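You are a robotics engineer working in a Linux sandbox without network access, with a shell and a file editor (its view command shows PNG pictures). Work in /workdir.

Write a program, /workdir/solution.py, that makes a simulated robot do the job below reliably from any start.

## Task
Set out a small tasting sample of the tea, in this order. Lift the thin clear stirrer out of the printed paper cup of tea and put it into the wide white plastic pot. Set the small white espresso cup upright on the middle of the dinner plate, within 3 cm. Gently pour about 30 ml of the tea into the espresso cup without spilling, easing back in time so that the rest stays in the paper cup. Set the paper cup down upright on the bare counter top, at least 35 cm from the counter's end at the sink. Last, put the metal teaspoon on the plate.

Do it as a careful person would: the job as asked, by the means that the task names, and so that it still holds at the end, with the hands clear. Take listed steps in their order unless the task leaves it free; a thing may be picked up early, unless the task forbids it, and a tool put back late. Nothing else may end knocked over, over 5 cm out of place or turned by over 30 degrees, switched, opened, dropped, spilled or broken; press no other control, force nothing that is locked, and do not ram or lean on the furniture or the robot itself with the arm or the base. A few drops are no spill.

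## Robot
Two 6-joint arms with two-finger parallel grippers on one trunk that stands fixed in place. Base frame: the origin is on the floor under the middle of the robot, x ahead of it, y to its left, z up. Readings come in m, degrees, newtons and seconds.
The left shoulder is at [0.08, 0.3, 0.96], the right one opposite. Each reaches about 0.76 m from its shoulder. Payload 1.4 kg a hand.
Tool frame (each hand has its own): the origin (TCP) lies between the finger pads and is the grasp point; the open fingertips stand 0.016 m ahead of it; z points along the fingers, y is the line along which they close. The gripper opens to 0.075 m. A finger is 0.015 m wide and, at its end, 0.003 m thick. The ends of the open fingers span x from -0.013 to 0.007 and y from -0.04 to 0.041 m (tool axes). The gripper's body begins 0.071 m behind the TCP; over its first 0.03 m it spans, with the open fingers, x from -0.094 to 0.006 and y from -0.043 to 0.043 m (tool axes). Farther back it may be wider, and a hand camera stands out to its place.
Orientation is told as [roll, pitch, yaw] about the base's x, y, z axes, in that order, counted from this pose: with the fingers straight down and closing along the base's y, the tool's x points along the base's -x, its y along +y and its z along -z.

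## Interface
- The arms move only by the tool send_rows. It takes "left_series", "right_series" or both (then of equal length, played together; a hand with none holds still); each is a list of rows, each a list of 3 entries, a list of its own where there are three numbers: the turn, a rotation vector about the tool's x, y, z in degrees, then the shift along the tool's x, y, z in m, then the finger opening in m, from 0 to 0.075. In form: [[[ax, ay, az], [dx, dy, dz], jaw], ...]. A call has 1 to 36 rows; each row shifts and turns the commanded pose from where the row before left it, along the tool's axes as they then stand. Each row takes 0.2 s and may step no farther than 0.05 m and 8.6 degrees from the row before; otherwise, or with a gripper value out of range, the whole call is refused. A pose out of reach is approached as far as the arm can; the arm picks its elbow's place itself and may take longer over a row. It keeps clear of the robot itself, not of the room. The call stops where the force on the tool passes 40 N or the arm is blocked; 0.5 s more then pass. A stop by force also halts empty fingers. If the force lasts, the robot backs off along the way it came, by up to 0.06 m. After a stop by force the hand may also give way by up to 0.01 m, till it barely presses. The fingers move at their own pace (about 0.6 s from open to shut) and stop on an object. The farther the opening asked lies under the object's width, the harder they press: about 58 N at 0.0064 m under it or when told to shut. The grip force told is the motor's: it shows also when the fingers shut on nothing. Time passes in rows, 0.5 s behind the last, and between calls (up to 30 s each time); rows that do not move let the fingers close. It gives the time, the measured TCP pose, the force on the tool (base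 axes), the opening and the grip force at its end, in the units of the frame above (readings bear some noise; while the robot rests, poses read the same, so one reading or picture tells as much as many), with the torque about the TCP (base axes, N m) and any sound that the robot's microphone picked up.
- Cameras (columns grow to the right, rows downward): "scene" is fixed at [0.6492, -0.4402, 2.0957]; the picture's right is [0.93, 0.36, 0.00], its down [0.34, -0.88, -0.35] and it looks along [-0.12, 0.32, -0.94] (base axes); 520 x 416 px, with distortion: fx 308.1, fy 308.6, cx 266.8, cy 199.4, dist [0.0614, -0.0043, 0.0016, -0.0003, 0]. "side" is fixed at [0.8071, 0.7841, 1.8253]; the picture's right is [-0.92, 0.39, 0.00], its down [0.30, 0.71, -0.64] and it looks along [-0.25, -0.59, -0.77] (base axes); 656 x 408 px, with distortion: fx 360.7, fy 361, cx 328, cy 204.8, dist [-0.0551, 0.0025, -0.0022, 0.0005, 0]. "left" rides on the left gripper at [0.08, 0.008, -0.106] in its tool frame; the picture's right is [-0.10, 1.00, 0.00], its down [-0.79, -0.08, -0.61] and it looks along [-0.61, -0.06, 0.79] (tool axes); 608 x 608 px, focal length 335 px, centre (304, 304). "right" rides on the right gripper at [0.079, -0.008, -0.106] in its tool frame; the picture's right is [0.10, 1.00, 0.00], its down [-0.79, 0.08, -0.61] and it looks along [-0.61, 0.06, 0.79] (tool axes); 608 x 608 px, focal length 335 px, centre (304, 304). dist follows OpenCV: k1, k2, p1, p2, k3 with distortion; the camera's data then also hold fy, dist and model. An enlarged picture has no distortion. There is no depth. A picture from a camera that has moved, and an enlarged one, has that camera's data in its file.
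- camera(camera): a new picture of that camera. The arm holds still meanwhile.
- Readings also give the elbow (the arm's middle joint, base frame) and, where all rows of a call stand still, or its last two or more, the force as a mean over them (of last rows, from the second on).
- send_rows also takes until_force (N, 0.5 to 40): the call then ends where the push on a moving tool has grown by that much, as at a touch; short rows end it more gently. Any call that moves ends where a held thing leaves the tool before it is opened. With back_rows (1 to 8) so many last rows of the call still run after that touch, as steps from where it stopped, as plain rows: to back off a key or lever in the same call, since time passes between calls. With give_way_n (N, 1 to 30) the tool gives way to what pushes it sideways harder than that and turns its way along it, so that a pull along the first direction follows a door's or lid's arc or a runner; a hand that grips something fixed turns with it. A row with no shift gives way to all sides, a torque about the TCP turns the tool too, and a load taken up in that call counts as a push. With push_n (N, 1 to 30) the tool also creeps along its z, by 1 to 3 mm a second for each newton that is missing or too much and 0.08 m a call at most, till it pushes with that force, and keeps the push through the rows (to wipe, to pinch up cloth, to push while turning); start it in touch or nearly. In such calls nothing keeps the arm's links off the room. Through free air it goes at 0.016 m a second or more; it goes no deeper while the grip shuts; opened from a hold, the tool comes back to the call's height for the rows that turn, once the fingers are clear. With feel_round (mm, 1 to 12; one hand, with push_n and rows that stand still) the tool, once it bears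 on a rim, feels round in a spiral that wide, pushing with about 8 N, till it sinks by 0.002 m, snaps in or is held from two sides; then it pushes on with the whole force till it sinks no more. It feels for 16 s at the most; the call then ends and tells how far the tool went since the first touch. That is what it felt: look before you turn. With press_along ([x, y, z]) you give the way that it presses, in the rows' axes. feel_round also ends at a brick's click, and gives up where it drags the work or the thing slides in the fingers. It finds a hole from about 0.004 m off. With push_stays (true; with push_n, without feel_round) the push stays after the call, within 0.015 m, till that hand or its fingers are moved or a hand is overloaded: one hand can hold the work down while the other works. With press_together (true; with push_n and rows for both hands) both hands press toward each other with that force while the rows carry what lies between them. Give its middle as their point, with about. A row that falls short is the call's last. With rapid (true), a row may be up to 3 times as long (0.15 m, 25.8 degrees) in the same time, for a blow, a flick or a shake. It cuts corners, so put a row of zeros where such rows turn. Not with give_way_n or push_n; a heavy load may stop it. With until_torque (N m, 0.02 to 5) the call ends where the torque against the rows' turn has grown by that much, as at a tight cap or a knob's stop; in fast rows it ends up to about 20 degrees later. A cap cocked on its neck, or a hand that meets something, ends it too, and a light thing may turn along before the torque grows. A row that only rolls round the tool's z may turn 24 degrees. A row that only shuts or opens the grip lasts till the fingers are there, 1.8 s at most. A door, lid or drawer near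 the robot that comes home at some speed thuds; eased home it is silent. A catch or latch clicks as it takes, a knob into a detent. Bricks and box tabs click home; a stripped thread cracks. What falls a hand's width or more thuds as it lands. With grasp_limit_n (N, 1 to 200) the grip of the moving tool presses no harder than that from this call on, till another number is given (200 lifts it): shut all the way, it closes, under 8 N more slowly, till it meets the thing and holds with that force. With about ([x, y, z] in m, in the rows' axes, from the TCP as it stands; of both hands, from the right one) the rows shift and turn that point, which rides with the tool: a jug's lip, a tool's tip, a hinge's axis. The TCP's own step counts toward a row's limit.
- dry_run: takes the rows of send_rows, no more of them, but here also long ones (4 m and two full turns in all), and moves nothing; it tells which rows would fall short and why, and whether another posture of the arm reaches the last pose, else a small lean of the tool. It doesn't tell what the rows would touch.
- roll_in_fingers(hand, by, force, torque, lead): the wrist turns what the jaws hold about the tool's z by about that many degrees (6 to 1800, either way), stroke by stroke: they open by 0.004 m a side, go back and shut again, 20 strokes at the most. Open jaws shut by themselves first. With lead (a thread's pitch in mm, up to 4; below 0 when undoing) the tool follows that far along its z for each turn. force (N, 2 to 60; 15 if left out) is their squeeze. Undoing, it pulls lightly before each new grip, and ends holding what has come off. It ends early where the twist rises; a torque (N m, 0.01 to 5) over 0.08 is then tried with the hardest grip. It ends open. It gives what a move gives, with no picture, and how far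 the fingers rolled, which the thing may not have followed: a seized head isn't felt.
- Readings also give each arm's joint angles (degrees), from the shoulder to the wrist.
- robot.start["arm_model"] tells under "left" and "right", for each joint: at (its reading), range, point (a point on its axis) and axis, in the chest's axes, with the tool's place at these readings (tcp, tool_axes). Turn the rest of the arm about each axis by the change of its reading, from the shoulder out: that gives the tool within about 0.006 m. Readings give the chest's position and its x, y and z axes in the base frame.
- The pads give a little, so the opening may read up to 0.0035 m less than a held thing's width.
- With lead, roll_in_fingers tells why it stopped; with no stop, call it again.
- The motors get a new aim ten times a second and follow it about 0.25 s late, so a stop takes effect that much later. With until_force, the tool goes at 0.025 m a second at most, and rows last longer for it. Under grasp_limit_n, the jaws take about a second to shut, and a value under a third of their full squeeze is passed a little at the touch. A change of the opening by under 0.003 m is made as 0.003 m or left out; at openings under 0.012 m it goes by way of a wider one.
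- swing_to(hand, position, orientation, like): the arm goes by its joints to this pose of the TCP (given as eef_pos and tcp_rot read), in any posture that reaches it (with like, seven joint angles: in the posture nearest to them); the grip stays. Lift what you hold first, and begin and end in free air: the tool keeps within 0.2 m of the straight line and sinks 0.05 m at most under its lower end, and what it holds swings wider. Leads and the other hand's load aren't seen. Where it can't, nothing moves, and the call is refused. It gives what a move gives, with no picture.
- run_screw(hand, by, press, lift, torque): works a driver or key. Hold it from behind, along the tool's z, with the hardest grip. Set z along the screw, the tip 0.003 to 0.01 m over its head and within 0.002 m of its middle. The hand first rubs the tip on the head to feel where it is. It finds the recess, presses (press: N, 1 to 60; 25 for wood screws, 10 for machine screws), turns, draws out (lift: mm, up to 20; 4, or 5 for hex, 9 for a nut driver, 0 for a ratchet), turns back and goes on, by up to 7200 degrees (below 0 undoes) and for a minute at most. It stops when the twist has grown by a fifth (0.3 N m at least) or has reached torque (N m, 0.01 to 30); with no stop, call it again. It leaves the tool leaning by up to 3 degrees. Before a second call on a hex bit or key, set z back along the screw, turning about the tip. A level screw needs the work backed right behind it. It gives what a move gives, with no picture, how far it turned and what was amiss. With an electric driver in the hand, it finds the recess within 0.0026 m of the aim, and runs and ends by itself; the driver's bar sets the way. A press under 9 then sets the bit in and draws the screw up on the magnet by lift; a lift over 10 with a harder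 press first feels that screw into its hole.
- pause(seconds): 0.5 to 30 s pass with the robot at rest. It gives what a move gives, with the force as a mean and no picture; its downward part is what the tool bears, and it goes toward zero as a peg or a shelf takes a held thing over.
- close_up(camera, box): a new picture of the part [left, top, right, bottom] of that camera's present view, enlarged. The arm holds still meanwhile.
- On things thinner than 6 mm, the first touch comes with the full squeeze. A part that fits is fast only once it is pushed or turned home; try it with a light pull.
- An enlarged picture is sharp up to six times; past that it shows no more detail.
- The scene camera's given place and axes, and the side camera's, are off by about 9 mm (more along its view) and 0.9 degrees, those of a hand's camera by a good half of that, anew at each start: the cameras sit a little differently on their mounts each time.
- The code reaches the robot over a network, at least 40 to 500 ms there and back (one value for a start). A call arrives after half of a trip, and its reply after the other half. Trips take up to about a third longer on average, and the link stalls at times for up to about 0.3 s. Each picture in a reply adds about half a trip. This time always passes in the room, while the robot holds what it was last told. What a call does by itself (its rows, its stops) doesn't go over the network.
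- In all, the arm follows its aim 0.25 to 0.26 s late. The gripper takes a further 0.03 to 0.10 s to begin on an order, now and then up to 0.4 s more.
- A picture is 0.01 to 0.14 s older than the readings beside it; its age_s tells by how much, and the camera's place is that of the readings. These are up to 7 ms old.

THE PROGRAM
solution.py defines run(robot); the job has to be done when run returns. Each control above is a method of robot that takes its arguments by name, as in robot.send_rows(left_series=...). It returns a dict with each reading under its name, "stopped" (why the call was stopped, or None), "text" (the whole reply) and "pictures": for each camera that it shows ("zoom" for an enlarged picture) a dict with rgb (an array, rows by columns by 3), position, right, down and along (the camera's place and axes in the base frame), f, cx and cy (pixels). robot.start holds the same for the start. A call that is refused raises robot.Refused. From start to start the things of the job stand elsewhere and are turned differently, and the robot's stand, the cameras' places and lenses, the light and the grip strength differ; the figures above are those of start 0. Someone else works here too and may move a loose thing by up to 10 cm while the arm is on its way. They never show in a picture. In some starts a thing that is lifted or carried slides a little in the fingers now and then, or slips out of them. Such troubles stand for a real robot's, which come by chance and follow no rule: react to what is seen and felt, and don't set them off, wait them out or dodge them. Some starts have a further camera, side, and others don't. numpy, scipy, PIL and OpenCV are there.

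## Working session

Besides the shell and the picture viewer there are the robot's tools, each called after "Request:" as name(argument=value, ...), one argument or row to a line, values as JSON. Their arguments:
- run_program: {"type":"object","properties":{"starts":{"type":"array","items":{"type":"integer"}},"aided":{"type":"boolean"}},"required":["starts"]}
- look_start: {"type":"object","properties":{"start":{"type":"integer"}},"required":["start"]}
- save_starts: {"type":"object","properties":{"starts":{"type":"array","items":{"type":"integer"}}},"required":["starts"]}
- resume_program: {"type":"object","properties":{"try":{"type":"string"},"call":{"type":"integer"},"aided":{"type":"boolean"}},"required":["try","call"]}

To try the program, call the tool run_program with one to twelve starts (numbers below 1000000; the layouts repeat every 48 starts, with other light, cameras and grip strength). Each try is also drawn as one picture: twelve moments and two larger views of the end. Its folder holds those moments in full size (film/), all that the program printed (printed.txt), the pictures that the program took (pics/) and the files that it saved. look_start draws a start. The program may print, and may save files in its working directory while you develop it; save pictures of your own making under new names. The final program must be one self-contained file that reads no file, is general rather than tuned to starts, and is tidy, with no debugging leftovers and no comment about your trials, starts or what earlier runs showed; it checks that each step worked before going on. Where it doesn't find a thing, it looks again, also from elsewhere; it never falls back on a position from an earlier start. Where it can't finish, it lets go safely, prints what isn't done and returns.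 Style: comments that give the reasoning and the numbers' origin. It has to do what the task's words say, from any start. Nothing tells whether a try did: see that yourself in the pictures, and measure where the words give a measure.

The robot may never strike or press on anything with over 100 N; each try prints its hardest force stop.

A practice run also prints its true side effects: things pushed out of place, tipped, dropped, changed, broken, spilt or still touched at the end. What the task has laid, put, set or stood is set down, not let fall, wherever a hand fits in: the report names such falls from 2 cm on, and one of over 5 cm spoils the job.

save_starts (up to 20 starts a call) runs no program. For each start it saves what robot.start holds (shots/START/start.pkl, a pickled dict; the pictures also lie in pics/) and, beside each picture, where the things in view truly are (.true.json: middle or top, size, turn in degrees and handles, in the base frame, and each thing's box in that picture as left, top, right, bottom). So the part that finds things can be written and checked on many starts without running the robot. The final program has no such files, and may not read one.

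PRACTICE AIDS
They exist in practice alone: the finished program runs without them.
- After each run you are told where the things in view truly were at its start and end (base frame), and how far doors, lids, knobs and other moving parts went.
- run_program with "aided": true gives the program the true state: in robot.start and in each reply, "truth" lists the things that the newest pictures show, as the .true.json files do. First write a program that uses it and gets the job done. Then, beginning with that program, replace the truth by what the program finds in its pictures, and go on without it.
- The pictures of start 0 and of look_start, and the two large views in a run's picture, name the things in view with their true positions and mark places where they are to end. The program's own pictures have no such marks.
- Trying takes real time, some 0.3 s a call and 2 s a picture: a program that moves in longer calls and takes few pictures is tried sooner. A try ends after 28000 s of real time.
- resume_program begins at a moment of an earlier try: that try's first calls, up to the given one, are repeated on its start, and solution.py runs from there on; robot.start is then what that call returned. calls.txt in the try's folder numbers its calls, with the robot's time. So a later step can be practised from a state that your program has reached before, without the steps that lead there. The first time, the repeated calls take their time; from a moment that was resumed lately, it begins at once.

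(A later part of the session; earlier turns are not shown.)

```bash
cd /workdir && cat src/a_vision.py src/b_things.py
```

```text
import copy

import cv2
import numpy as np
from scipy.spatial.transform import Rotation

# ---------------------------------------------------------------------------- geometry
# Lengths are in metres, angles in degrees. A pose is a 4 x 4 matrix; most functions
# also take stacks of them, so that thousands of candidates are weighed at once.

UP = np.array([0.0, 0.0, 1.0])
COUNTER = 0.85                              # height of the counter top over the floor
FINGERS_DOWN = np.diag([-1.0, 1.0, -1.0])   # the tool's axes at roll = pitch = yaw = 0


class Trouble(Exception):
    """A step went wrong in a way that a fresh look and another attempt may mend."""


def unit(v):
    return v / np.linalg.norm(v, axis=-1, keepdims=True)


def turn(rotvec):
    """Rotation matrices from rotation vectors in radians."""
    rotvec = np.asarray(rotvec, float)
    return Rotation.from_rotvec(rotvec.reshape(-1, 3)).as_matrix().reshape(rotvec.shape + (3,))


def rotvec_of(matrix):
    return Rotation.from_matrix(matrix.reshape(-1, 3, 3)).as_rotvec().reshape(matrix.shape[:-1])


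def about(axis, degrees):
    """Rotation matrices about the x (0), y (1) or z (2) axis."""
    return turn(np.radians(degrees)[..., None] * np.eye(3)[axis])


def heading(degrees):
    a = np.radians(degrees)
    return np.stack([np.cos(a), np.sin(a), 0 * a], -1)


def bearing(v):
    return np.degrees(np.arctan2(v[..., 1], v[..., 0]))


def wrap(degrees):
    return (degrees + 180) % 360 - 180


def rigid(rotation=np.eye(3), place=np.zeros(3)):
    place = np.asarray(place, float)
    pose = np.zeros(np.broadcast_shapes(rotation.shape[:-2], place.shape[:-1]) + (4, 4))
    pose[..., :3, :3], pose[..., :3, 3], pose[..., 3, 3] = rotation, place, 1
    return pose


def shifted(pose, by):
    return rigid(pose[..., :3, :3], pose[..., :3, 3] + by)


def carry(pose, points):
    """Points (n x 3) of a pose's own frame in the frame that the pose is told in."""
    return points @ np.swapaxes(pose[..., :3, :3], -1, -2) + pose[..., None, :3, 3]


def pointing(azimuth, pitch):
    """Tool axes with the fingers `pitch` under the horizontal and closing level."""
    return about(2, azimuth) @ about(1, np.asarray(pitch) - 90.0) @ FINGERS_DOWN


def tilt_of(pose):
    return np.degrees(np.arccos(np.clip(pose[..., 2, 2], -1, 1)))


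def combinations(*choices):
    """Every combination of the choices, as one flat array for each."""
    return [g.ravel() for g in np.meshgrid(*[np.asarray(c, float) for c in choices], indexing="ij")]


# ---------------------------------------------------------------------------- pictures

class View:
    """A picture with its camera. `clear` is zero where the picture is not to be used."""

    def __init__(self, picture):
        self.rgb = picture["rgb"]
        self.size = np.array(self.rgb.shape[1::-1])
        self.eye = np.asarray(picture["position"], float)
        self.axes = np.array([picture["right"], picture["down"], picture["along"]], float)
        self.focal = np.array([picture["f"], picture.get("fy", picture["f"])], float)
        self.centre = np.array([picture["cx"], picture["cy"]], float) - 0.5   # to pixel indices
        self.dist = picture.get("dist")
        lab = cv2.cvtColor(self.rgb.astype(np.float32) / 255, cv2.COLOR_RGB2Lab)
        self.lab = cv2.GaussianBlur(lab, (0, 0), 0.8)
        self.clear = np.ones(self.rgb.shape[:2], np.float32)

    def moved(self, pose):
        """The same picture with its camera told in another frame."""
        other = copy.copy(self)
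        other.eye = pose[:3, :3] @ self.eye + pose[:3, 3]
        other.axes = self.axes @ pose[:3, :3].T
        return other

    def project(self, points):
        c = (points - self.eye) @ self.axes.T
        xy = np.clip(c[..., :2] / np.maximum(c[..., 2:], 1e-4), -3, 3)
        if self.dist is not None:
            k1, k2, p1, p2, k3 = self.dist
            x, y = xy[..., 0], xy[..., 1]
            r2 = np.minimum(x * x + y * y, 2)
            k = 1 + r2 * (k1 + r2 * (k2 + r2 * k3))
            xy = np.stack([x * k + 2 * p1 * x * y + p2 * (r2 + 2 * x * x),
                           y * k + 2 * p2 * x * y + p1 * (r2 + 2 * y * y)], -1)
        return xy * self.focal + self.centre

    def without(self, *hulls, rim=3):
        """The same picture with the convex hull of each point set, plus `rim` pixels, masked."""
        other = copy.copy(self)
        other.clear = self.clear.copy()
        for points in hulls:
            points = points[(points - self.eye) @ self.axes[2] > 0.01]
            if len(points) > 2:
                hull = cv2.convexHull(self.project(points).round().astype(np.int32))
                cv2.fillConvexPoly(other.clear, hull, 0)
                cv2.polylines(other.clear, [hull], True, 0, 2 * rim + 1)
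        return other


def sample(image, px):
    """Bilinear values of the image at pixel places (... x n x 2); zero outside it."""
    rows = px.reshape(-1, px.shape[-2], 2).astype(np.float32)
    step = 30000   # cv2.remap takes under 32768 rows
    out = [cv2.remap(image, rows[k:k + step], None, cv2.INTER_LINEAR) for k in range(0, len(rows), step)]
    return np.concatenate(out).reshape(px.shape[:-1] + image.shape[2:])


# An outline is a pair of arrays: points, and the direction of the edge at each of them.

def join(outlines):
    return tuple(np.concatenate(part) for part in zip(*outlines))


def placed(outline, pose):
    return carry(pose, outline[0]), outline[1] @ np.swapaxes(pose[..., :3, :3], -1, -2)


def circle(radius, height, count):
    radial = heading((np.arange(count) + 0.5) * 360 / count)
    return radius * radial + height * UP, np.cross(UP, radial)


def polyline(corners, counts):
    parts = []
    for a, b, n in zip(corners[:-1], corners[1:], counts):
        share = (np.arange(n)[:, None] + 0.5) / n
        parts.append((a + share * (b - a), unit(b - a) + 0 * share))
    return join(parts)


def pixel_normals(view, outline):
    px = view.project(outline[0])
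    along = unit(view.project(outline[0] + 1e-4 * outline[1]) - px + 1e-12)
    return px, along[..., ::-1] * [1, -1]


def edge_match(view, outline, shifts, blur):
    """How well the outline, moved by each of the shifts, lies on edges that run its way (0 to 1)."""
    lab = cv2.GaussianBlur(view.lab, (0, 0), blur)
    gx, gy = (cv2.Sobel(lab, -1, dx, 1 - dx, scale=blur / 8) for dx in (1, 0))
    xx, yy, xy = (gx * gx).sum(2), (gy * gy).sum(2), (gx * gy).sum(2)
    # Edge direction as a doubled angle, so that light-on-dark and dark-on-light agree. Its
    # length saturates at one Lab unit a pixel: a faint true edge counts like a loud one.
    field = np.dstack([xx - yy, 2 * xy]) * (view.clear / (xx + yy + 1.0))[..., None]
    normal = pixel_normals(view, outline)[1]
    doubled = np.c_[normal[:, 0] ** 2 - normal[:, 1] ** 2, 2 * normal[:, 0] * normal[:, 1]]
    scores = [(sample(field, view.project(outline[0] + part[:, None])) * doubled).sum(-1).mean(-1)
              for part in np.array_split(shifts, len(shifts) // 4000 + 1)]
    return np.concatenate(scores)


def nearest_edges(view, px, normal, reach):
    """Offset and weight of the likeliest edge within `reach` pixels across each outline point."""
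    grid = px[:, None] + np.arange(-reach - 2, reach + 3.0)[:, None] * normal[:, None]
    side = 1.5 * normal[:, None, ::-1] * [1, -1]
    lab = sum(sample(view.lab, grid + k * side) for k in (-1, 0, 1)) / 3
    clear = np.minimum(sample(view.clear, grid + side), sample(view.clear, grid - side)) > 0.99
    step = np.linalg.norm(lab[:, 2:] - lab[:, :-2], axis=-1) / 2 * (clear[:, 2:] & clear[:, :-2])
    before, here, after = step[:, :-2], step[:, 1:-1], step[:, 2:]
    offsets = np.arange(-reach, reach + 1.0)
    worth = (here > before) * (here >= after) * (before > 0) * (after > 0) * here ** 2 / (here ** 2 + 1)
    best = np.argmax(worth * np.exp(-(offsets / reach) ** 2), axis=1)
    i = np.arange(len(px)), best
    fine = 0.5 * (before[i] - after[i]) / np.minimum(before[i] - 2 * here[i] + after[i], -1e-6)
    seen = clear[:, reach + 2]
    return offsets[best] + np.clip(fine, -0.5, 0.5), worth[i] * seen, seen


def fit(view, outline_at, start, spread, reaches=(6, 4, 3, 2, 2)):
    """Finds the x, expected within about `spread` of zero, that lays outline_at(x) on the edges.

    Returns x, how well each point found its edge (0 to 1) and which points were in sight.
    """
    x, spread = np.array(start, float), np.asarray(spread, float)
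    for reach in reaches:
        px, normal = pixel_normals(view, outline_at(x))
        offset, weight, seen = nearest_edges(view, px, normal, reach)
        slope = np.stack([((view.project(outline_at(x + d)[0]) - px) * normal).sum(1)
                          for d in 0.01 * np.diag(spread)], 1) / 0.01
        z = np.zeros(len(x))
        for _ in range(6):
            # Neighbouring points share their errors, so each counts as a quarter of a one-pixel reading.
            w = 0.25 * weight / (1 + ((offset - slope @ z) / (0.35 * reach)) ** 2) ** 2
            z = np.linalg.solve((slope.T * w) @ slope + np.eye(len(x)), (slope.T * w) @ offset - x / spread)
        x = x + z * spread
    return x, weight * (np.abs(offset - slope @ z) < 1.5), seen


def box_of_shifts(view, across, step, depth=0.0, depth_step=1.0):
    """Shifts on a grid in the camera's axes."""
    side = np.arange(-round(across / step), round(across / step) + 1) * step
    deep = np.arange(-round(depth / depth_step), round(depth / depth_step) + 1) * depth_step
    return np.stack(combinations(side, side, deep), 1) @ view.axes


# ---------------------------------------------------------------------------- the things
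# Shapes were measured in enlarged pictures and agree with the things' overall sizes to 1 mm.
# A thing's own frame has its origin under its middle, z up; `pose` is where it is believed to be.

class Thing:
    name = ""
    pose = None

    @property
    def place(self):
        return self.pose[:3, 3]

    def edges(self, eye):
        """Its outline in the room, as seen from `eye`."""
        return placed(self.outline(self.pose[:3, :3].T @ (eye - self.place)), self.pose)

    def posts(self):
        """Upright cylinders (x, y, radius, top) that enclose it where it stands."""
        return []


class Vessel(Thing):
    """A round vessel; `profile` lists (outer radius, height) from its foot to its rim."""

    def __init__(self, name, profile, wall):
        self.name, self.profile, self.wall = name, np.array(profile), wall
        self.radius, self.height = self.profile[-1]
        self.hull = np.vstack([circle(r, z, 16)[0] for r, z in profile])

    def outline(self, eye):
        steps = np.diff(self.profile, axis=0)
        normals = np.vstack([[0, -1], unit(np.c_[steps[:, 1], -steps[:, 0]]), [0, 1]])
        parts = []
        for k, (r, z) in enumerate(self.profile):
            points, along = circle(r, z, int(r / 0.0005))   # a point every 3 mm
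            out = np.cross(along, UP)
            below, above = (((n[0] * out + n[1] * UP) * (eye - points)).sum(1) > 0 for n in normals[k:k + 2])
            if k == len(steps):
                # On the near side the rim shows against the inside, so its inner edge is the clear one.
                points = points - self.wall * out * (below & above)[:, None]
                shows = below | above
            else:
                shows = below != above
                parts += self.flanks(eye, k, normals[k + 1])
            parts.append((points[shows], along[shows]))
        return join(parts)

    def flanks(self, eye, k, normal):
        """The two lines along which the view grazes the wall between rings k and k + 1."""
        (r0, z0), (r1, z1) = self.profile[k:k + 2]
        cos = (normal[0] * r0 - normal[1] * (eye[2] - z0)) / (normal[0] * np.hypot(*eye[:2]) + 1e-9)
        if abs(cos) >= 1:
            return []
        lines = [np.array([r0 * out + z0 * UP, r1 * out + z1 * UP])
                 for out in heading(bearing(eye) + np.array([1, -1]) * np.degrees(np.arccos(cos)))]
        return [polyline(ends, [int(np.linalg.norm(np.cross(ends[1] - ends[0], unit(eye))) / 0.003) + 1])
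                for ends in lines]

    def posts(self):
        return [(*self.place[:2], self.radius, self.place[2] + self.height)]


class EspressoCup(Vessel):
    """Its handle lies along its own x and reaches 51 mm from the axis."""

    def posts(self):
        return super().posts() + [(*(self.place + 0.041 * self.pose[:3, 0])[:2], 0.011, self.place[2] + 0.05)]


class Plate(Thing):
    name, radius, height = "dinner plate", 0.12, 0.022
    well, floor = 0.072, 0.005   # radius and height of the flat middle
    hull = circle(radius, 0.02, 24)[0]

    def outline(self, eye):
        """Its edge and both sides of the blue line."""
        return join([circle(0.1197, 0.0201, 120), circle(0.1113, 0.0195, 70), circle(0.1073, 0.0191, 70)])

    def posts(self):
        """The flat middle, and the raised border as a chain of small posts."""
        border = self.place + circle(0.1, 0, 24)[0]
        return [(*self.place[:2], 0.09, COUNTER + self.floor)] + [
            (x, y, 0.021, COUNTER + self.height) for x, y, _ in border]


class Stirrer(Thing):
    """A strip 115 x 6 x 2 mm; its origin is its foot and its z runs along it."""
    name, length = "stirrer", 0.115
    hull = np.linspace(0, length, 9)[:, None] * UP

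    def posts(self):
        top = self.place + self.length * self.pose[:3, 2]
        return [(*top[:2], 0.01, top[2])]
```

```bash
cd /workdir && cat src/d_arm.py src/p3.py
```

```text
# ---------------------------------------------------------------------------- the arms
# Link sizes are those of robot.start["arm_model"], reduced to a closed form: a turntable, three
# parallel hinges and a wrist whose last two axes meet.
SHOULDER_OUT, UPPER_ARM, FOREARM, FOREARM_BEND, WRIST_LINK = 0.02, 0.2639, 0.2522, 13.78, 0.074
WRIST = np.array([-0.044, 0.0, -0.1663])   # where the last two axes meet, in the tool's frame
OPEN = 0.075

# The hand as balls (x, y, z, radius) in the tool's frame, from side views of it. A finger's y
# counts from its pad. The hand's camera is a 2 cm cube on a rod and hangs lowest when the fingers point ahead.
FINGER_BALLS = np.array([
    [0.005, 0.001, 0.014, 0.002], [-0.004, 0.001, 0.014, 0.002], [0.003, 0.003, -0.002, 0.004],
    [-0.014, 0.003, 0.0, 0.004], [0.0, 0.006, -0.02, 0.007], [-0.026, 0.006, -0.02, 0.007],
    [-0.004, 0.012, -0.048, 0.012], [-0.035, 0.012, -0.046, 0.012], [-0.06, 0.012, -0.056, 0.011],
    [-0.082, 0.012, -0.061, 0.01]])
BODY_BALLS = np.array(
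    [[x, y, -0.083, 0.016] for x in (-0.008, -0.044, -0.08) for y in (-0.032, 0, 0.032)]
    + [[-0.044, 0, -0.125, 0.033], [-0.044, 0, -0.166, 0.042], [0.092, 0, -0.122, 0.016]]
    + [[x, 0, -0.126, 0.008] for x in (0.0, 0.025, 0.05, 0.07)])

# A finger's silhouette in the hand's camera: outer edge, tip, inner edge.
FINGER_EDGE = np.array([[0.007, 0.0197, -0.04], [0.007, 0.0076, -0.011], [0.007, 0.0027, 0.016],
                        [0.007, 0.0001, 0.016], [-0.006, 0.0001, 0.0157], [-0.031, 0.0009, -0.015],
                        [-0.0433, 0.0017, -0.03]])
FINGER_BASE = np.array([[x, y, -0.062] for x in (0.008, -0.06) for y in (0.0, 0.027)])
PALM = np.array([[x, y, z] for x in (0.008, -0.09) for y in (-0.066, 0.066) for z in (-0.056, -0.09)])


def both_fingers(points, opening):
    out = points + np.eye(points.shape[1])[1] * opening / 2
    return out, out * (1 - 2 * np.eye(points.shape[1])[1])


def straight(start, end, count=12):
    """Poses along a straight line and an even turn, both ends included."""
    share = np.linspace(0, 1, count)[:, None]
    spin = rotvec_of(start[:3, :3].T @ end[:3, :3])
    return rigid(start[:3, :3] @ turn(share * spin), start[:3, 3] + share * (end[:3, 3] - start[:3, 3]))


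class Arm:
    """One arm. Its poses are told in the frame of the map; `offset` and `twist` say how the
    tool truly lies against its readings, and each look through the hand's camera renews them."""

    def __init__(self, cell, side):
        self.cell, self.side = cell, side
        self.sign = 1 if side == "right" else -1
        model, chest = cell.robot.start["arm_model"][side], cell.robot.start["chest position"]
        self.root = np.array([*model["point"][0][:2], model["point"][1][2]]) + chest
        self.limits = np.delete(model["range"], 2, axis=0)   # the third entry is no joint
        self.offset, self.twist = np.zeros(3), np.eye(3)
        self.mount = None          # correction of the camera's place on the hand, once measured
        self.command = self.reading()
        self.jaw = OPEN
        self.load = None           # the thing held,
        self.grip = None           # and its pose in the tool's frame

    # -- where it is

    def told(self, what):
        return self.cell.readings[f"{self.side}_{what}"]

    def reading(self):
        angles = Rotation.from_euler("xyz", self.told("tcp_rot"), degrees=True)
        return rigid(angles.as_matrix() @ FINGERS_DOWN, self.told("eef_pos"))

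    def from_readings(self, poses):
        return rigid(poses[..., :3, :3] @ self.twist, poses[..., :3, 3] + self.offset)

    def to_readings(self, poses):
        return rigid(poses[..., :3, :3] @ self.twist.T, poses[..., :3, 3] - self.offset)

    @property
    def pose(self):
        return self.from_readings(self.reading())

    def azimuth_of(self, place):
        return bearing(place - self.root)

    # -- kinematics

    def solve(self, poses):
        """Joint angles, and the slack: the least of degrees to a joint's end and millimetres to full stretch."""
        poses = self.to_readings(poses)
        wrist = poses[..., :3, 3] + poses[..., :3, :3] @ WRIST - self.root
        swing = bearing(wrist)
        axes = about(2, -swing) @ poses[..., :3, :3]
        sideways = np.degrees(np.arcsin(np.clip(axes[..., 1, 2], -1, 1)))
        dip = np.degrees(np.arctan2(-axes[..., 0, 2], -axes[..., 2, 2]))
        rest = np.swapaxes(about(1, dip) @ about(0, sideways) @ FINGERS_DOWN, -1, -2) @ axes
        out = np.hypot(wrist[..., 0], wrist[..., 1]) - SHOULDER_OUT + WRIST_LINK * np.sin(np.radians(dip))
        high = wrist[..., 2] + WRIST_LINK * np.cos(np.radians(dip))
        span = np.hypot(out, high)
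        bend = np.arccos(np.clip((span ** 2 - UPPER_ARM ** 2 - FOREARM ** 2) / (2 * UPPER_ARM * FOREARM), -1, 1))
        shoulder = np.degrees(np.arctan2(out, high)
                              - np.arctan2(FOREARM * np.sin(bend), UPPER_ARM + FOREARM * np.cos(bend)))
        elbow = np.degrees(bend) + FOREARM_BEND
        joints = np.stack([self.sign * swing, shoulder, elbow, dip + 180 - shoulder - elbow,
                           90 - self.sign * sideways, self.sign * bearing(rest[..., :, 0])], -1)
        slack = np.minimum(joints - self.limits[:, 0], self.limits[:, 1] - joints).min(-1)
        # Near the turntable's axis, and with the wrist bent far aside, small moves need fast joints.
        return joints, np.minimum.reduce([slack, 1000 * (UPPER_ARM + FOREARM - span), 72 - np.abs(sideways),
                                          1000 * (np.hypot(wrist[..., 0], wrist[..., 1]) - 0.13)])

    def skeleton(self, joints):
        """Shoulder, elbow, end of the forearm and wrist (... x 4 x 3), by the readings."""
        lean = np.radians(np.cumsum(joints[..., 1:4], -1) - [0, FOREARM_BEND, 0])
        lengths = np.array([UPPER_ARM, FOREARM, WRIST_LINK])
        out, high = (np.insert(np.cumsum(lengths * f(lean), -1), 0, 0, axis=-1) for f in (np.sin, np.cos))
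        radial = heading(self.sign * joints[..., :1])
        return self.root + (out + SHOULDER_OUT)[..., None] * radial + high[..., None] * UP

    def forward(self, joints):
        axes = (about(2, self.sign * joints[..., 0]) @ about(1, joints[..., 1:4].sum(-1) - 180)
                @ about(0, self.sign * (90 - joints[..., 4])) @ FINGERS_DOWN @ about(2, self.sign * joints[..., 5]))
        return self.from_readings(rigid(axes, self.skeleton(joints)[..., 3, :] - axes @ WRIST))

    # -- moving

    def send(self, commands, **options):
        """Plays poses, told as readings, one to a row; returns why it stopped, or None."""
        for first in range(0, len(commands), 36):
            chain = np.concatenate([self.command[None], commands[first:first + 36]])
            steps = np.linalg.inv(chain[:-1]) @ chain[1:]
            rows = [[np.degrees(rotvec_of(s[:3, :3])).tolist(), s[:3, 3].tolist(), self.jaw] for s in steps]
            reply = self.cell.call("send_rows", **{f"{self.side}_series": rows}, **options)
            self.command = chain[-1]
            if reply["stopped"] or "out of reach" in reply["text"]:
                self.command = self.reading()   # the robot, too, drops the rest of its aim
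                return reply["stopped"] or "out of reach"
        return None

    def follow(self, path, speed=0.18, spin=35.0, keep_lag=False, **options):
        """Runs along a path that begins at the tool, easing in and out, at up to m/s and degrees/s.

        The soft joints leave the tool some millimetres off its command. A long move ends with the
        command on the path; keep_lag carries the present lag along, which suits short moves.
        """
        path = self.to_readings(path)
        spins = rotvec_of(np.swapaxes(path[:-1, :3, :3], 1, 2) @ path[1:, :3, :3])
        moves = np.diff(path[:, :3, 3], axis=0)
        joint_moves = np.abs(np.diff(self.solve(self.from_readings(path))[0], axis=0)).max(1)
        seconds = np.maximum.reduce([np.linalg.norm(moves, axis=1) / speed, joint_moves / 70,
                                     np.degrees(np.linalg.norm(spins, axis=1)) / spin]) + 1e-6
        clock = np.r_[0, np.cumsum(seconds)]
        count = int(np.ceil(clock[-1] / 0.2)) + 2
        pace = np.minimum(np.minimum(np.arange(1, count + 1), np.arange(count, 0, -1)) / 3, 1)
        pace = np.minimum(pace * max(1, clock[-1] / 0.2 / pace.sum()), 1)
        share = np.cumsum(pace) / pace.sum()
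        at = np.interp(share * clock[-1], clock, np.arange(len(path)))
        k = np.minimum(at.astype(int), len(moves) - 1)
        part = (at - k)[:, None]
        poses = rigid(path[k, :3, :3] @ turn(part * spins[k]), path[k, :3, 3] + part * moves[k])
        left = np.ones((count, 1)) if keep_lag else 1 - share[:, None]
        lag_turn = rotvec_of(path[0, :3, :3].T @ self.command[:3, :3])
        commands = rigid(poses[:, :3, :3] @ turn(left * lag_turn),
                         poses[:, :3, 3] + left * (self.command[:3, 3] - path[0, :3, 3]))
        return self.send(commands, **options)

    def slide(self, goal, speed=0.08, spin=25.0, keep_lag=False):
        """A straight move that has to get through."""
        stopped = self.follow(straight(self.pose, goal), speed, spin, keep_lag)
        if stopped and stopped != "out of reach":
            raise Trouble(f"the {self.side} arm was stopped: {stopped}")

    def settle(self, goal, within=0.002, tries=3):
        """Works the command against the joints' friction till the tool is at the goal."""
        for _ in range(tries):
            miss = np.linalg.inv(self.pose) @ goal
            if np.linalg.norm(miss[:3, 3]) < within and np.linalg.norm(rotvec_of(miss[:3, :3])) < 0.025:
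                return
            self.slide(goal, keep_lag=True)

    def set_jaw(self, opening, **options):
        self.jaw = float(opening)
        self.send(self.command[None], **options)
        return self.told("gripper_width")

    # -- looking

    def picture(self):
        """A picture of the hand's camera, told in the tool's frame, with the hand itself masked."""
        view = View(self.cell.call("camera", camera=self.side)["pictures"][self.side])
        view = view.moved(np.linalg.inv(self.reading()))
        if self.mount is None:
            self.mount = self.measure_mount(view)
        fingers = both_fingers(np.vstack([FINGER_EDGE, FINGER_BASE]), self.told("gripper_width"))
        return view.moved(self.mount).without(*fingers, PALM)

    def measure_mount(self, view):
        """The camera sits up to 1 cm off its given place; the fingers in its picture tell where."""
        points, along = polyline(FINGER_EDGE, [20, 12, 4, 8, 14, 10])
        outline = np.vstack(both_fingers(points, self.told("gripper_width"))), np.vstack(both_fingers(along, 0))
        shifts = box_of_shifts(view, 0.014, 0.001, 0.014, 0.002)
        start = np.r_[shifts[edge_match(view, outline, shifts, 1.2).argmax()], 0, 0, 0]
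        x, found, _ = fit(view, lambda x: placed(outline, rigid(turn(x[3:]), x[:3])), start,
                          [0.006] * 3 + [0.008] * 3, (4, 3, 2, 2))
        if found.mean() < 0.7:
            raise Trouble(f"the {self.side} camera does not show its fingers")
        return np.linalg.inv(rigid(turn(x[3:]), x[:3]))

    def sight(self, view, thing, others, doubt=0.012, twist_doubt=1.2):
        """Finds how the tool truly lies by laying the map's things on a picture of its camera.

        `thing` decides where the hand is, within `doubt` of the present belief; the others help
        with its tilt. Returns whether the thing was there; if not, nothing is changed.
        """
        if self.load is not None:
            view = view.without(carry(self.grip, self.load.hull))
        view, tcp = view.moved(self.pose), self.pose[:3, 3]
        things = [thing] + [t for t in others if t is not thing]
        outlines = [self.in_sight(view, t, things) for t in things]
        if len(outlines[0][0]) < 25:
            return False
        shifts = box_of_shifts(view, doubt, doubt / 12, doubt, doubt / 3)
        match = edge_match(view, outlines[0], shifts, 1.5) - 0.02 * (shifts ** 2).sum(1) / doubt ** 2
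        best = shifts[match.argmax()]
        owner = np.concatenate([np.full(len(o[0]), k) for k, o in enumerate(outlines)])
        points, along = join(outlines)
        pivot = outlines[0][0].mean(0)

        def error(x):   # a turn about the thing leaves the coarse match intact
            return shifted(rigid(turn(x[3:6]), x[:3]) @ rigid(place=-pivot), pivot)

        def outline_at(x):   # each of the others may stand a little off its place in the map
            own = np.pad(x[6:].reshape(-1, 2), ((1, 0), (0, 1)))
            return placed((points + own[owner], along), error(x))

        spread = [doubt] * 3 + [np.radians(twist_doubt)] * 3 + [0.002] * (2 * len(things) - 2)
        x, found, seen = fit(view, outline_at, np.r_[best, np.zeros(len(spread) - 3)], spread, (8, 6, 4, 3, 2, 2))
        share = found[owner == 0].sum() / max(seen[owner == 0].sum(), 20)
        true = np.linalg.inv(error(x)) @ self.pose
        self.cell.note("sight", self, view, outline_at(x), thing, share, true)
        if share < 0.4 or np.linalg.norm(true[:3, 3] - tcp) > 2 * doubt:
            return False
        reading = self.reading()
        self.offset, self.twist = true[:3, 3] - reading[:3, 3], reading[:3, :3].T @ true[:3, :3]
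        return True

    @staticmethod
    def in_sight(view, thing, things):
        """The part of a thing's outline that neither the hand nor a nearer vessel hides."""
        def distance(t):
            return np.linalg.norm(t.place - view.eye)

        nearer = [carry(t.pose, t.hull) for t in things if isinstance(t, Vessel) and t is not thing
                  and (distance(t) < distance(thing) or not isinstance(thing, Vessel))]
        points, along = thing.edges(view.eye)
        shows = sample(view.without(*nearer).clear, view.project(points)) > 0.99
        shows &= (points - view.eye) @ view.axes[2] > 0.02
        return points[shows], along[shows]

    def check_grip(self, view):
        """Measures how the held vessel sits in the fingers; returns whether it was seen there."""
        outline = placed(self.load.outline(np.linalg.inv(self.grip)[:3] @ np.r_[view.eye, 1]), self.grip)
        # Between the pads it can slide and swing about their common axis, but hardly otherwise.
        best = []
        slides = np.stack(combinations(np.arange(-10, 11) * 0.0015, [-0.002, 0, 0.002], np.arange(-5, 6) * 0.003), 1)
        for swing in np.radians(np.arange(-16, 17, 4)):
            match = edge_match(view, placed(outline, rigid(turn([0, swing, 0]))), slides, 1.5)
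            match -= 0.03 * ((slides ** 2).sum(1) / 0.015 ** 2 + (swing / 0.3) ** 2)
            best.append((match.max(), *slides[match.argmax()], 0, swing, 0))
        x, found, seen = fit(view, lambda x: placed(outline, rigid(turn(x[3:]), x[:3])), max(best)[1:],
                             [0.006, 0.002, 0.006, 0.03, 0.1, 0.03])
        share = found.sum() / max(seen.sum(), 20)
        slip = rigid(turn(x[3:]), x[:3])
        self.cell.note("grip", self, view, placed(outline, slip), self.load, share, slip)
        if share > 0.35:
            self.grip = slip @ self.grip
        return share > 0.35
import pickle,time
class Cell:
    def __init__(s,robot):
        s.robot=robot; s.readings=robot.start; s.log=[]; s.n=0; s.t0=time.time()
    def call(s,name,**kw):
        r=getattr(s.robot,name)(**kw)
        if 'left_eef_pos' in r: s.readings=r
        s.log.append((name,kw,r,s.readings,s.tag))
        if name=='send_rows':
            h='right' if 'right_series' in kw else 'left'
            print(len(s.log)-1,'%.0f t=%.1f'%(time.time()-s.t0,r['time_s']),s.tag,len(kw[h+'_series']),r[h+'_eef_pos'],r[h+'_tcp_rot'],'F',r[h+'_contact_force'],'w',r[h+'_gripper_width'],r[h+'_gripper_force'],[l for l in r['text'].split('\n') if not l.startswith(('left_','right_','chest','time')) and 'joints allow' not in l])
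        return r
    def note(s,kind,arm,view,outline,thing,share,T):
        im=view.rgb[:,:,::-1].copy()
        for u in view.project(outline[0]): cv2.circle(im,(int(u[0]*16),int(u[1]*16)),12,(0,255,0),-1,cv2.LINE_AA,4)
        cv2.imwrite('dbg_%03d_%s.jpg'%(len(s.log)-1,kind),im)
        if kind=='sight': r=arm.reading(); print('  sight',thing.name,round(share,2),'offset',((T[:3,3]-r[:3,3])*1000).round(1),'twist',np.degrees(rotvec_of(r[:3,:3].T@T[:3,:3])).round(1))
        else: print('  grip',thing.name,round(share,2),(T[:3,3]*1000).round(1),np.degrees(rotvec_of(T[:3,:3])).round(1))
    def zoom(s,X,k=6,cam='scene'):
        v=View(s.robot.start['pictures'][cam]); u=v.project(np.array(X)); h=v.size/k/2; u=np.clip(u,h,v.size-h)
        return s.call('close_up',camera=cam,box=[int(x) for x in np.r_[u-h,u+h]])
def run(robot):
    c=Cell(robot)
    try: main(c,robot)
    finally: pickle.dump(c.log,open('log.pkl','wb'))
def main(c,robot):
    T=TRUTH[str(np.round(robot.start['pictures']['scene']['position'],3).tolist())]
    cup=Vessel('paper cup',[(.0234,0),(.0348,.0884)],.0008); pot=Vessel('deli pot',[(.036,0),(.0452,.0615)],.0025)
    esp=EspressoCup('espresso cup',[(.0176,0),(.0278,.0204),(.0308,.0556)],.0034); plate=Plate()
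    for t in (cup,pot,esp,plate): t.pose=rigid(about(2,np.array(T[t.name][2])),T[t.name][:2]+[.85])
    esp.pose=shifted(esp.pose,-.01*esp.pose[:3,0]); ALL=[cup,pot,esp,plate]
    a=Arm(c,'right'); c.tag='look'
    def P(p,az,pitch): return rigid(pointing(np.array(float(az)),pitch),p)
    def go(T,**k): a.slide(T,speed=.18,spin=35)
    c.zoom(cup.place+.04*UP)
    go(P([.25,-.58,1.02],-50,70)); go(P([.42,-.40,1.10],-15,55)); v=a.picture(); print(a.mount.round(4)); a.sight(v,plate,ALL,.03,3); a.sight(v,cup,ALL)
    # stirrer
    c.tag='stirrer'
    ax=heading(np.array(-38.))*np.sin(np.radians(28))+UP*np.cos(np.radians(28)); mid=cup.place+[.009,-.007,.057]; foot=mid-.0575*ax
    G=P(foot+.112*ax-.004*heading(np.array(-38.)),-38,35); a.jaw=.03
    pre=shifted(G,-.05*heading(np.array(-38.))+.03*UP); go(pre); a.sight(a.picture(),cup,ALL); a.slide(G); a.sight(a.picture(),cup,ALL); a.settle(G)
    a.set_jaw(0,grasp_limit_n=15); a.picture()
    st=rigid(about(2,np.array(-38.))@about(1,np.array(28.)),foot); grip=np.linalg.inv(a.pose)@st
    a.slide(shifted(a.pose,.1*UP-.01*heading(np.array(-38.)))); a.picture(); c.zoom(cup.place+.06*UP)
    az=a.azimuth_of(pot.place); d=heading(az-80)
    Rs=about(2,az-80)@about(1,np.array(30.))@about(2,np.array(80.)); goal=rigid(Rs,pot.place-.016*d+.008*UP)@np.linalg.inv(grip)
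    print('slack',a.solve(goal),a.solve(shifted(goal,.075*UP)))
    go(shifted(goal,.085*UP-.02*heading(az))); a.sight(a.picture(),pot,ALL); a.slide(shifted(goal,.03*UP)); a.slide(goal); a.settle(goal,.003); a.picture(); c.zoom(pot.place+.04*UP)
    a.set_jaw(.03); a.slide(shifted(a.pose,.07*UP-.04*heading(az))); 
    go(P([.5,-.4,1.06],-15,40)); c.zoom(pot.place+.04*UP)
    # espresso
    c.tag='espresso'; a.jaw=.075
    az=50; G=P(esp.place+.04*UP-.004*heading(np.array(az*1.)),az,38); pre=shifted(G,-.06*heading(np.array(az*1.))+.02*UP)
    print('slack',a.solve(G),a.solve(pre))
    go(shifted(pre,.1*UP)); go(pre); a.sight(a.picture(),esp,ALL); a.settle(pre); a.slide(G); a.sight(a.picture(),esp,ALL); a.settle(G)
    a.set_jaw(0,grasp_limit_n=20); a.load=esp; a.grip=np.linalg.inv(a.pose)@esp.pose; a.check_grip(a.picture())
    a.slide(shifted(a.pose,.06*UP)); a.check_grip(a.picture())
    rest=[cup,pot,plate]
    az=a.azimuth_of(plate.place); yaw=bearing(np.linalg.inv(a.grip)[:3,2])
    goal=rigid(about(2,az-yaw),plate.place+.005*UP)@np.linalg.inv(a.grip)
    go(shifted(goal,.05*UP-.05*heading(az))); v=a.picture(); a.check_grip(v); a.sight(v,plate,rest)
    goal=rigid(about(2,az-yaw),plate.place+.005*UP)@np.linalg.inv(a.grip)
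    a.slide(shifted(goal,.015*UP)); a.settle(shifted(goal,.015*UP),.003); a.sight(a.picture(),plate,rest)
    for k in range(7):
        a.slide(shifted(a.pose,-.004*UP),keep_lag=True); print('  base z',(a.pose@a.grip)[2,3].round(4),'lag',(a.reading()-a.command)[2,3].round(4))
    esp.pose=a.pose@a.grip; print(esp.pose.round(4)); esp.pose=rigid(place=[*esp.place[:2],.855])
    a.set_jaw(.075); a.load=None
    a.slide(shifted(a.pose,-.06*heading(az)+.03*UP)); v=a.picture(); a.sight(v,plate,rest); a.sight(v,esp,[]); a.sight(v,plate,rest)
    go(P([.45,-.36,1.05],-15,40)); c.zoom(plate.place+.04*UP)
    # paper cup
    c.tag='paper'
    az=a.azimuth_of(cup.place); G=P(cup.place+.052*UP-.008*heading(az),az,30); pre=shifted(G,-.065*heading(az)+.01*UP)
    go(shifted(pre,.06*UP)); go(pre); a.sight(a.picture(),cup,ALL); a.settle(pre); a.slide(G); a.sight(a.picture(),cup,ALL); a.settle(G)
    a.set_jaw(0,grasp_limit_n=8); a.load=cup; a.grip=np.linalg.inv(a.pose)@cup.pose; a.check_grip(a.picture()); c.zoom(cup.place+.06*UP); c.zoom(cup.place+.06*UP,6,'side')
    a.slide(shifted(a.pose,.09*UP)); a.check_grip(a.picture())
    rest=[pot,plate,esp]; az=a.azimuth_of(plate.place); yaw=bearing(np.linalg.inv(a.grip)[:3,2])
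    def pour(tilt,high=.015):
        d=az+100; lipaz=yaw+80; lip=.0348*heading(lipaz)+.0884*UP
        R=about(2,d)@about(1,np.array(float(tilt)))@about(2,-lipaz)
        return rigid(R,esp.place+(.0556+high)*UP-.010*heading(d)-R@lip)@np.linalg.inv(a.grip)
    print('slack',[a.solve(pour(t))[1].round() for t in (0,30,45,60,70)])
    c.tag='pour'
    a.slide(pour(0,.10),speed=.12); a.slide(pour(35,.045),spin=15); v=a.picture(); a.check_grip(v); a.sight(v,plate,rest); a.sight(v,esp,rest)
    for t in (42,46,50,54,58,62,66):
        g=pour(t,np.interp(t,[42,55],[.028,.015])); a.slide(g,spin=6,keep_lag=True); print('  tilt',t,tilt_of(a.pose@a.grip).round(1))
        v=a.picture(); a.check_grip(v); a.sight(v,esp,rest); print('  tilt seen',tilt_of(a.pose@a.grip).round(1)); c.zoom(plate.place+.06*UP)
        if t in (58,62): c.zoom(plate.place+.06*UP,6,'side')
    a.slide(pour(40,.035),spin=15); c.zoom(plate.place+.06*UP); a.slide(pour(0,.10),spin=20)
    c.tag='down'
    az=0.; goal=rigid(about(2,az-yaw),[.5,-.3,.85])@np.linalg.inv(a.grip)
    a.slide(shifted(goal,.07*UP),speed=.12); a.check_grip(a.picture()); goal=rigid(about(2,az-yaw),[.5,-.3,.85])@np.linalg.inv(a.grip)
    a.slide(shifted(goal,.01*UP))
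    for k in range(5):
        a.slide(shifted(a.pose,-.004*UP),keep_lag=True); print('  base z',(a.pose@a.grip)[2,3].round(4),'lag',(a.reading()-a.command)[2,3].round(4))
    a.set_jaw(.075); a.load=None; a.slide(shifted(a.pose,[-.07,0,.02])); go(P([.33,-.42,1.08],-15,50))
    c.zoom([.5,-.3,.9]); c.zoom(plate.place+.04*UP)
```

Request:
run_program(
  starts=[1,49],
)

```text
start 1: the program ran to its end; ended at 155 s after 108 calls; force stops 0; side effects: none; picture: runs/007_start1/film.png
truly, at the start (base frame, m): drink stirrer middle [0.559, -0.505, 0.907], turned -92.0 degrees; deli pot middle [0.702, -0.611, 0.881], turned 152.0 degrees; espresso cup middle [0.454, -0.311, 0.878], turned -116.0 degrees; dinner plate middle [0.678, -0.253, 0.862], turned -90.0 degrees; paper cup middle [0.55, -0.498, 0.894], turned -90.0 degrees; cooled counter top top [0.71, 0.55, 0.85], turned -90.0 degrees; teaspoon middle [0.391, -0.509, 0.857], turned 152.0 degrees; ham pack middle [0.43, 0.15, 0.855], turned -90.0 degrees; cooled counter defrost button middle [0.322, -0.541, 0.678], slid to -0.0 (shut 0.0, open 0.004); cooled counter standby button middle [0.322, -0.541, 0.663], slid to -0.0 (shut 0.0, open 0.004); mince portion middle [0.66, 0.27, 0.889], turned 56.0 degrees; mince portion middle [0.66, 0.37, 0.889], turned 67.0 degrees; mince portion middle [0.66, 0.47, 0.889], turned -174.0 degrees; prep board middle [0.71, 0.37, 0.859], turned -88.0 degrees; mince portion middle [0.76, 0.37, 0.889], turned -101.0 degrees; mince portion middle [0.76, 0.47, 0.889], turned 175.0 degrees
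truly, at the end (base frame, m): drink stirrer middle [0.687, -0.618, 0.893], turned 73.0 degrees; deli pot middle [0.702, -0.611, 0.881], turned 152.0 degrees; espresso cup middle [0.675, -0.253, 0.883], turned -167.0 degrees; dinner plate middle [0.678, -0.253, 0.862], turned -90.0 degrees; paper cup middle [0.466, -0.298, 0.894], turned -68.0 degrees; cooled counter top top [0.71, 0.55, 0.85], turned -90.0 degrees; teaspoon middle [0.391, -0.509, 0.857], turned 152.0 degrees; ham pack middle [0.43, 0.15, 0.855], turned -90.0 degrees; mince portion middle [0.66, 0.27, 0.889], turned 56.0 degrees; mince portion middle [0.66, 0.37, 0.889], turned 67.0 degrees; mince portion middle [0.66, 0.47, 0.889], turned -174.0 degrees; prep board middle [0.71, 0.37, 0.859], turned -88.0 degrees; mince portion middle [0.76, 0.37, 0.889], turned -101.0 degrees; mince portion middle [0.76, 0.47, 0.889], turned 175.0 degrees
truly, parts that move: cooled counter defrost button slides from 0 (shut) to 4 (open) mm: -0 at the start, -0 to -0 on the way, -0 at the end; cooled counter standby button slides from 0 (shut) to 4 (open) mm: -0 at the start, -0 to -0 on the way, -0 at the end; burger press ram slides from 0 (shut) to 97 (open) mm: -0 at the start, -0 to -0 on the way, -0 at the end
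t=116.0 pour 7 [0.677, -0.3101, 0.9359] [-60.4, -29.8, 66.1] F [0.8, -0.6, 0.8] w 0.0591 8.9 []
  tilt 54 53.4
  grip paper cup 0.48 [ 0.4 -1.7  1.2] [ 1.1 -0.8 -0.6]
  sight espresso cup 0.64 offset [-7.6 -2.2  7.6] twist [-0.2  1.5 -4.2]
  tilt seen 54.6
81 343 t=119.3 pour 6 [0.6757, -0.3083, 0.9355] [-61.9, -26.2, 66.1] F [-5.4, -0.7, 0.6] w 0.0591 9.5 []
  tilt 58 58.2
  grip paper cup 0.46 [ 0.  -0.2  0.1] [ 0.1 -0.4 -0.1]
  sight espresso cup 0.52 offset [-9.4 -4.2 10.8] twist [-0.1  1.4 -4.2]
  tilt seen 58.4
85 371 t=122.9 pour 5 [0.6793, -0.3053, 0.938] [-64.4, -23.3, 66.7] F [-2.1, -0.8, 0.2] w 0.0591 8.9 []
  tilt 62 62.1
  grip paper cup 0.49 [ 0.5 -0.2  4.7] [ 0.3 -2.1 -0.2]
  sight espresso cup 0.54 offset [-12.3  -5.2  11.6] twist [-0.1  1.4 -4.2]
  tilt seen 62.1
89 405 t=126.6 pour 6 [0.6767, -0.2988, 0.9412] [-66.2, -19.9, 66.0] F [-5.7, -1.4, -0.1] w 0.0591 9.2 []
  tilt 66 65.8
  grip paper cup 0.59 [ 2.  -1.1  9. ] [ 0.8 -4.  -0.3]
  sight espresso cup 0.54 offset [-7.6  0.   6.7] twist [ 0.2  1.5 -4.7]
  tilt seen 66.5
92 443 t=130.8 pour 11 [0.6658, -0.3083, 0.9415] [-41.2, -35.0, 50.9] F [-0.9, 0.8, -2.8] w 0.0587 9.0 []
94 456 t=134.8 pour 13 [0.6676, -0.3082, 0.9912] [9.4, -49.4, 14.8] F [-8.8, 1.2, -2.9] w 0.0587 8.7 []
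95 465 t=137.8 down 11 [0.4701, -0.2983, 0.9831] [9.9, -48.7, -9.8] F [6.0, -1.6, 1.2] w 0.0587 8.8 []
  grip paper cup 0.57 [-1.3  0.9  1.4] [-0.5  0.8 -0.1]
97 474 t=140.6 down 6 [0.4661, -0.2981, 0.9293] [10.1, -50.1, -10.4] F [0.0, -1.2, 1.7] w 0.0587 8.4 []
98 478 t=142.0 down 3 [0.4662, -0.2983, 0.9264] [10.2, -50.2, -10.5] F [-0.3, -0.5, 2.1] w 0.0587 8.3 []
  base z 0.8592 lag 0.0035
99 483 t=143.4 down 3 [0.4668, -0.2985, 0.9217] [10.1, -50.1, -10.5] F [3.2, -0.9, 3.2] w 0.0587 9.0 []
  base z 0.8544 lag 0.0028
100 487 t=144.8 down 3 [0.4668, -0.2985, 0.9175] [10.1, -50.1, -10.5] F [0.0, 0.4, 1.9] w 0.0587 8.7 []
  base z 0.8502 lag 0.0026
101 491 t=146.4 down 3 [0.4663, -0.2993, 0.9141] [10.1, -50.1, -10.6] F [-0.8, 0.2, 3.1] w 0.0587 8.6 []
  base z 0.8468 lag 0.0032
102 495 t=147.8 down 3 [0.4665, -0.2987, 0.9102] [10.2, -50.2, -10.5] F [0.9, -0.8, 1.4] w 0.0587 8.9 []
  base z 0.843 lag 0.0033
103 501 t=149.0 down 1 [0.4679, -0.2986, 0.9108] [10.5, -50.7, -11.0] F [0.8, 0.5, 1.7] w 0.0749 0.6 []
104 507 t=151.2 down 7 [0.402, -0.2978, 0.9341] [10.6, -51.2, -11.2] F [3.0, 0.4, 0.5] w 0.0749 0.1 []
105 513 t=153.6 down 8 [0.3381, -0.4186, 1.0731] [4.2, -41.4, -21.2] F [-2.3, 3.7, -5.8] w 0.0749 0.0 []

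start 49: the program ran to its end; ended at 127 s after 111 calls; force stops 0; side effects: none; picture: runs/007_start49/film.png
truly, at the start (base frame, m): deli pot middle [0.702, -0.611, 0.881], turned 152.0 degrees; espresso cup middle [0.454, -0.311, 0.878], turned -116.0 degrees; dinner plate middle [0.678, -0.253, 0.862], turned -90.0 degrees; paper cup middle [0.55, -0.498, 0.894], turned -90.0 degrees; cooled counter top top [0.71, 0.55, 0.85], turned -90.0 degrees; teaspoon middle [0.391, -0.509, 0.857], turned 152.0 degrees; ham pack middle [0.43, 0.15, 0.855], turned -90.0 degrees; cooled counter defrost button middle [0.322, -0.541, 0.678], slid to -0.0 (shut 0.0, open 0.004); cooled counter standby button middle [0.322, -0.541, 0.663], slid to -0.0 (shut 0.0, open 0.004); mince portion middle [0.66, 0.27, 0.889], turned 56.0 degrees; mince portion middle [0.66, 0.37, 0.889], turned 67.0 degrees; mince portion middle [0.66, 0.47, 0.889], turned -174.0 degrees; prep board middle [0.71, 0.37, 0.859], turned -88.0 degrees; mince portion middle [0.76, 0.37, 0.889], turned -101.0 degrees; mince portion middle [0.76, 0.47, 0.889], turned 175.0 degrees
truly, at the end (base frame, m): drink stirrer middle [0.689, -0.62, 0.891], turned -32.0 degrees; deli pot middle [0.702, -0.611, 0.881], turned 152.0 degrees; espresso cup middle [0.677, -0.248, 0.883], turned -160.0 degrees; dinner plate middle [0.678, -0.253, 0.862], turned -90.0 degrees; paper cup middle [0.487, -0.293, 0.894], turned -67.0 degrees; cooled counter top top [0.71, 0.55, 0.85], turned -90.0 degrees; teaspoon middle [0.391, -0.509, 0.857], turned 152.0 degrees; ham pack middle [0.43, 0.15, 0.855], turned -90.0 degrees; mince portion middle [0.66, 0.27, 0.889], turned 56.0 degrees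; mince portion middle [0.66, 0.37, 0.889], turned 67.0 degrees; mince portion middle [0.66, 0.47, 0.889], turned -174.0 degrees; prep board middle [0.71, 0.37, 0.859], turned -88.0 degrees; mince portion middle [0.76, 0.37, 0.889], turned -101.0 degrees; mince portion middle [0.76, 0.47, 0.889], turned 175.0 degrees
truly, parts that move: cooled counter defrost button slides from 0 (shut) to 4 (open) mm: -0 at the start, -0 to -0 on the way, -0 at the end; cooled counter standby button slides from 0 (shut) to 4 (open) mm: -0 at the start, -0 to -0 on the way, -0 at the end; burger press ram slides from 0 (shut) to 97 (open) mm: -0 at the start, -0 to -0 on the way, -0 at the end
ilt seen 50.5
81 290 t=97.5 pour 6 [0.6901, -0.314, 0.9341] [-62.6, -28.5, 69.1] F [-0.8, -0.6, -0.4] w 0.0611 5.7 []
  tilt 54 54.2
  grip paper cup 0.62 [-0.2  0.2  3.1] [-0.1  0.   0.1]
  sight espresso cup 0.55 offset [-1.9 -0.4  0.2] twist [-0.7  0.7 -2.7]
  tilt seen 53.3
84 303 t=99.8 pour 6 [0.6894, -0.3124, 0.937] [-65.7, -24.8, 70.6] F [6.7, 0.1, -1.0] w 0.0611 6.0 []
  tilt 58 57.9
  grip paper cup 0.9 [ 0.3 -0.2 -2.6] [ 0.3  0.1 -0.3]
  sight espresso cup 0.5 offset [-6.8 -4.6  3.3] twist [-1.   0.7 -2.6]
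  tilt seen 58.1
88 323 t=102.2 pour 6 [0.6892, -0.307, 0.9429] [-68.3, -21.3, 71.0] F [-2.8, -1.2, 1.3] w 0.0611 5.7 []
  tilt 62 62.3
  grip paper cup 0.47 [-1.6 -0.9  6.1] [-0.1  2.5  0.5]
  sight espresso cup 0.51 offset [-7.7 -5.5  7.4] twist [-0.8  0.8 -3. ]
  tilt seen 62.7
92 345 t=104.6 pour 6 [0.6885, -0.3062, 0.9412] [-71.4, -19.0, 74.2] F [2.2, 1.1, 0.9] w 0.0611 5.4 []
  tilt 66 66.1
  grip paper cup 0.89 [ 2.1  0.6 -6.1] [ 0.  -2.3 -0.3]
  sight espresso cup 0.39 offset [-5.3 -0.9  2.8] twist [-1.3  0.9 -2.7]
  tilt seen 66.0
95 369 t=108.0 pour 11 [0.6911, -0.3083, 0.9329] [-52.0, -38.9, 62.9] F [-5.4, 0.7, -1.2] w 0.0586 10.5 []
97 381 t=111.2 pour 13 [0.6885, -0.2943, 0.9704] [3.0, -59.3, 19.3] F [-8.8, 1.3, -2.7] w 0.0586 9.9 []
98 390 t=114.0 down 11 [0.4889, -0.294, 0.9607] [2.9, -58.3, -4.9] F [4.4, -1.6, -0.7] w 0.0584 9.7 []
  grip paper cup 0.58 [-13.1   1.3  12.1] [-0.7 -9.6  0.4]
100 399 t=116.2 down 6 [0.474, -0.2947, 0.91] [1.4, -50.7, -4.3] F [-0.5, 0.1, 2.1] w 0.0584 10.2 []
101 402 t=117.3 down 3 [0.474, -0.294, 0.9079] [1.4, -50.7, -4.2] F [0.3, -0.8, 3.0] w 0.0584 10.0 []
  base z 0.8631 lag 0.0067
102 405 t=118.5 down 3 [0.4763, -0.2946, 0.9074] [1.5, -51.5, -4.4] F [-0.5, -0.5, 4.2] w 0.0584 9.8 []
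  base z 0.8631 lag 0.0102
103 408 t=119.7 down 3 [0.4792, -0.2947, 0.9068] [1.7, -52.2, -4.5] F [0.1, 0.0, 3.9] w 0.0584 10.1 []
  base z 0.863 lag 0.0136
104 411 t=120.8 down 3 [0.4808, -0.2944, 0.9065] [1.8, -52.9, -4.6] F [-1.4, 0.1, 4.8] w 0.0584 10.6 []
  base z 0.8631 lag 0.0173
105 416 t=122.0 down 3 [0.4831, -0.2939, 0.906] [1.9, -53.7, -4.6] F [-1.3, 0.3, 5.1] w 0.0584 9.8 []
  base z 0.8631 lag 0.0208
106 418 t=123.0 down 1 [0.4784, -0.2941, 0.8955] [1.6, -52.0, -4.4] F [0.3, -0.3, 1.8] w 0.075 0.0 []
107 423 t=125.0 down 7 [0.4121, -0.2955, 0.9176] [1.6, -52.4, -4.2] F [3.4, -0.6, -0.2] w 0.075 0.1 []
108 428 t=127.1 down 8 [0.3383, -0.4143, 1.073] [1.8, -41.0, -19.1] F [-1.2, 1.4, -3.2] w 0.075 0.0 []
```

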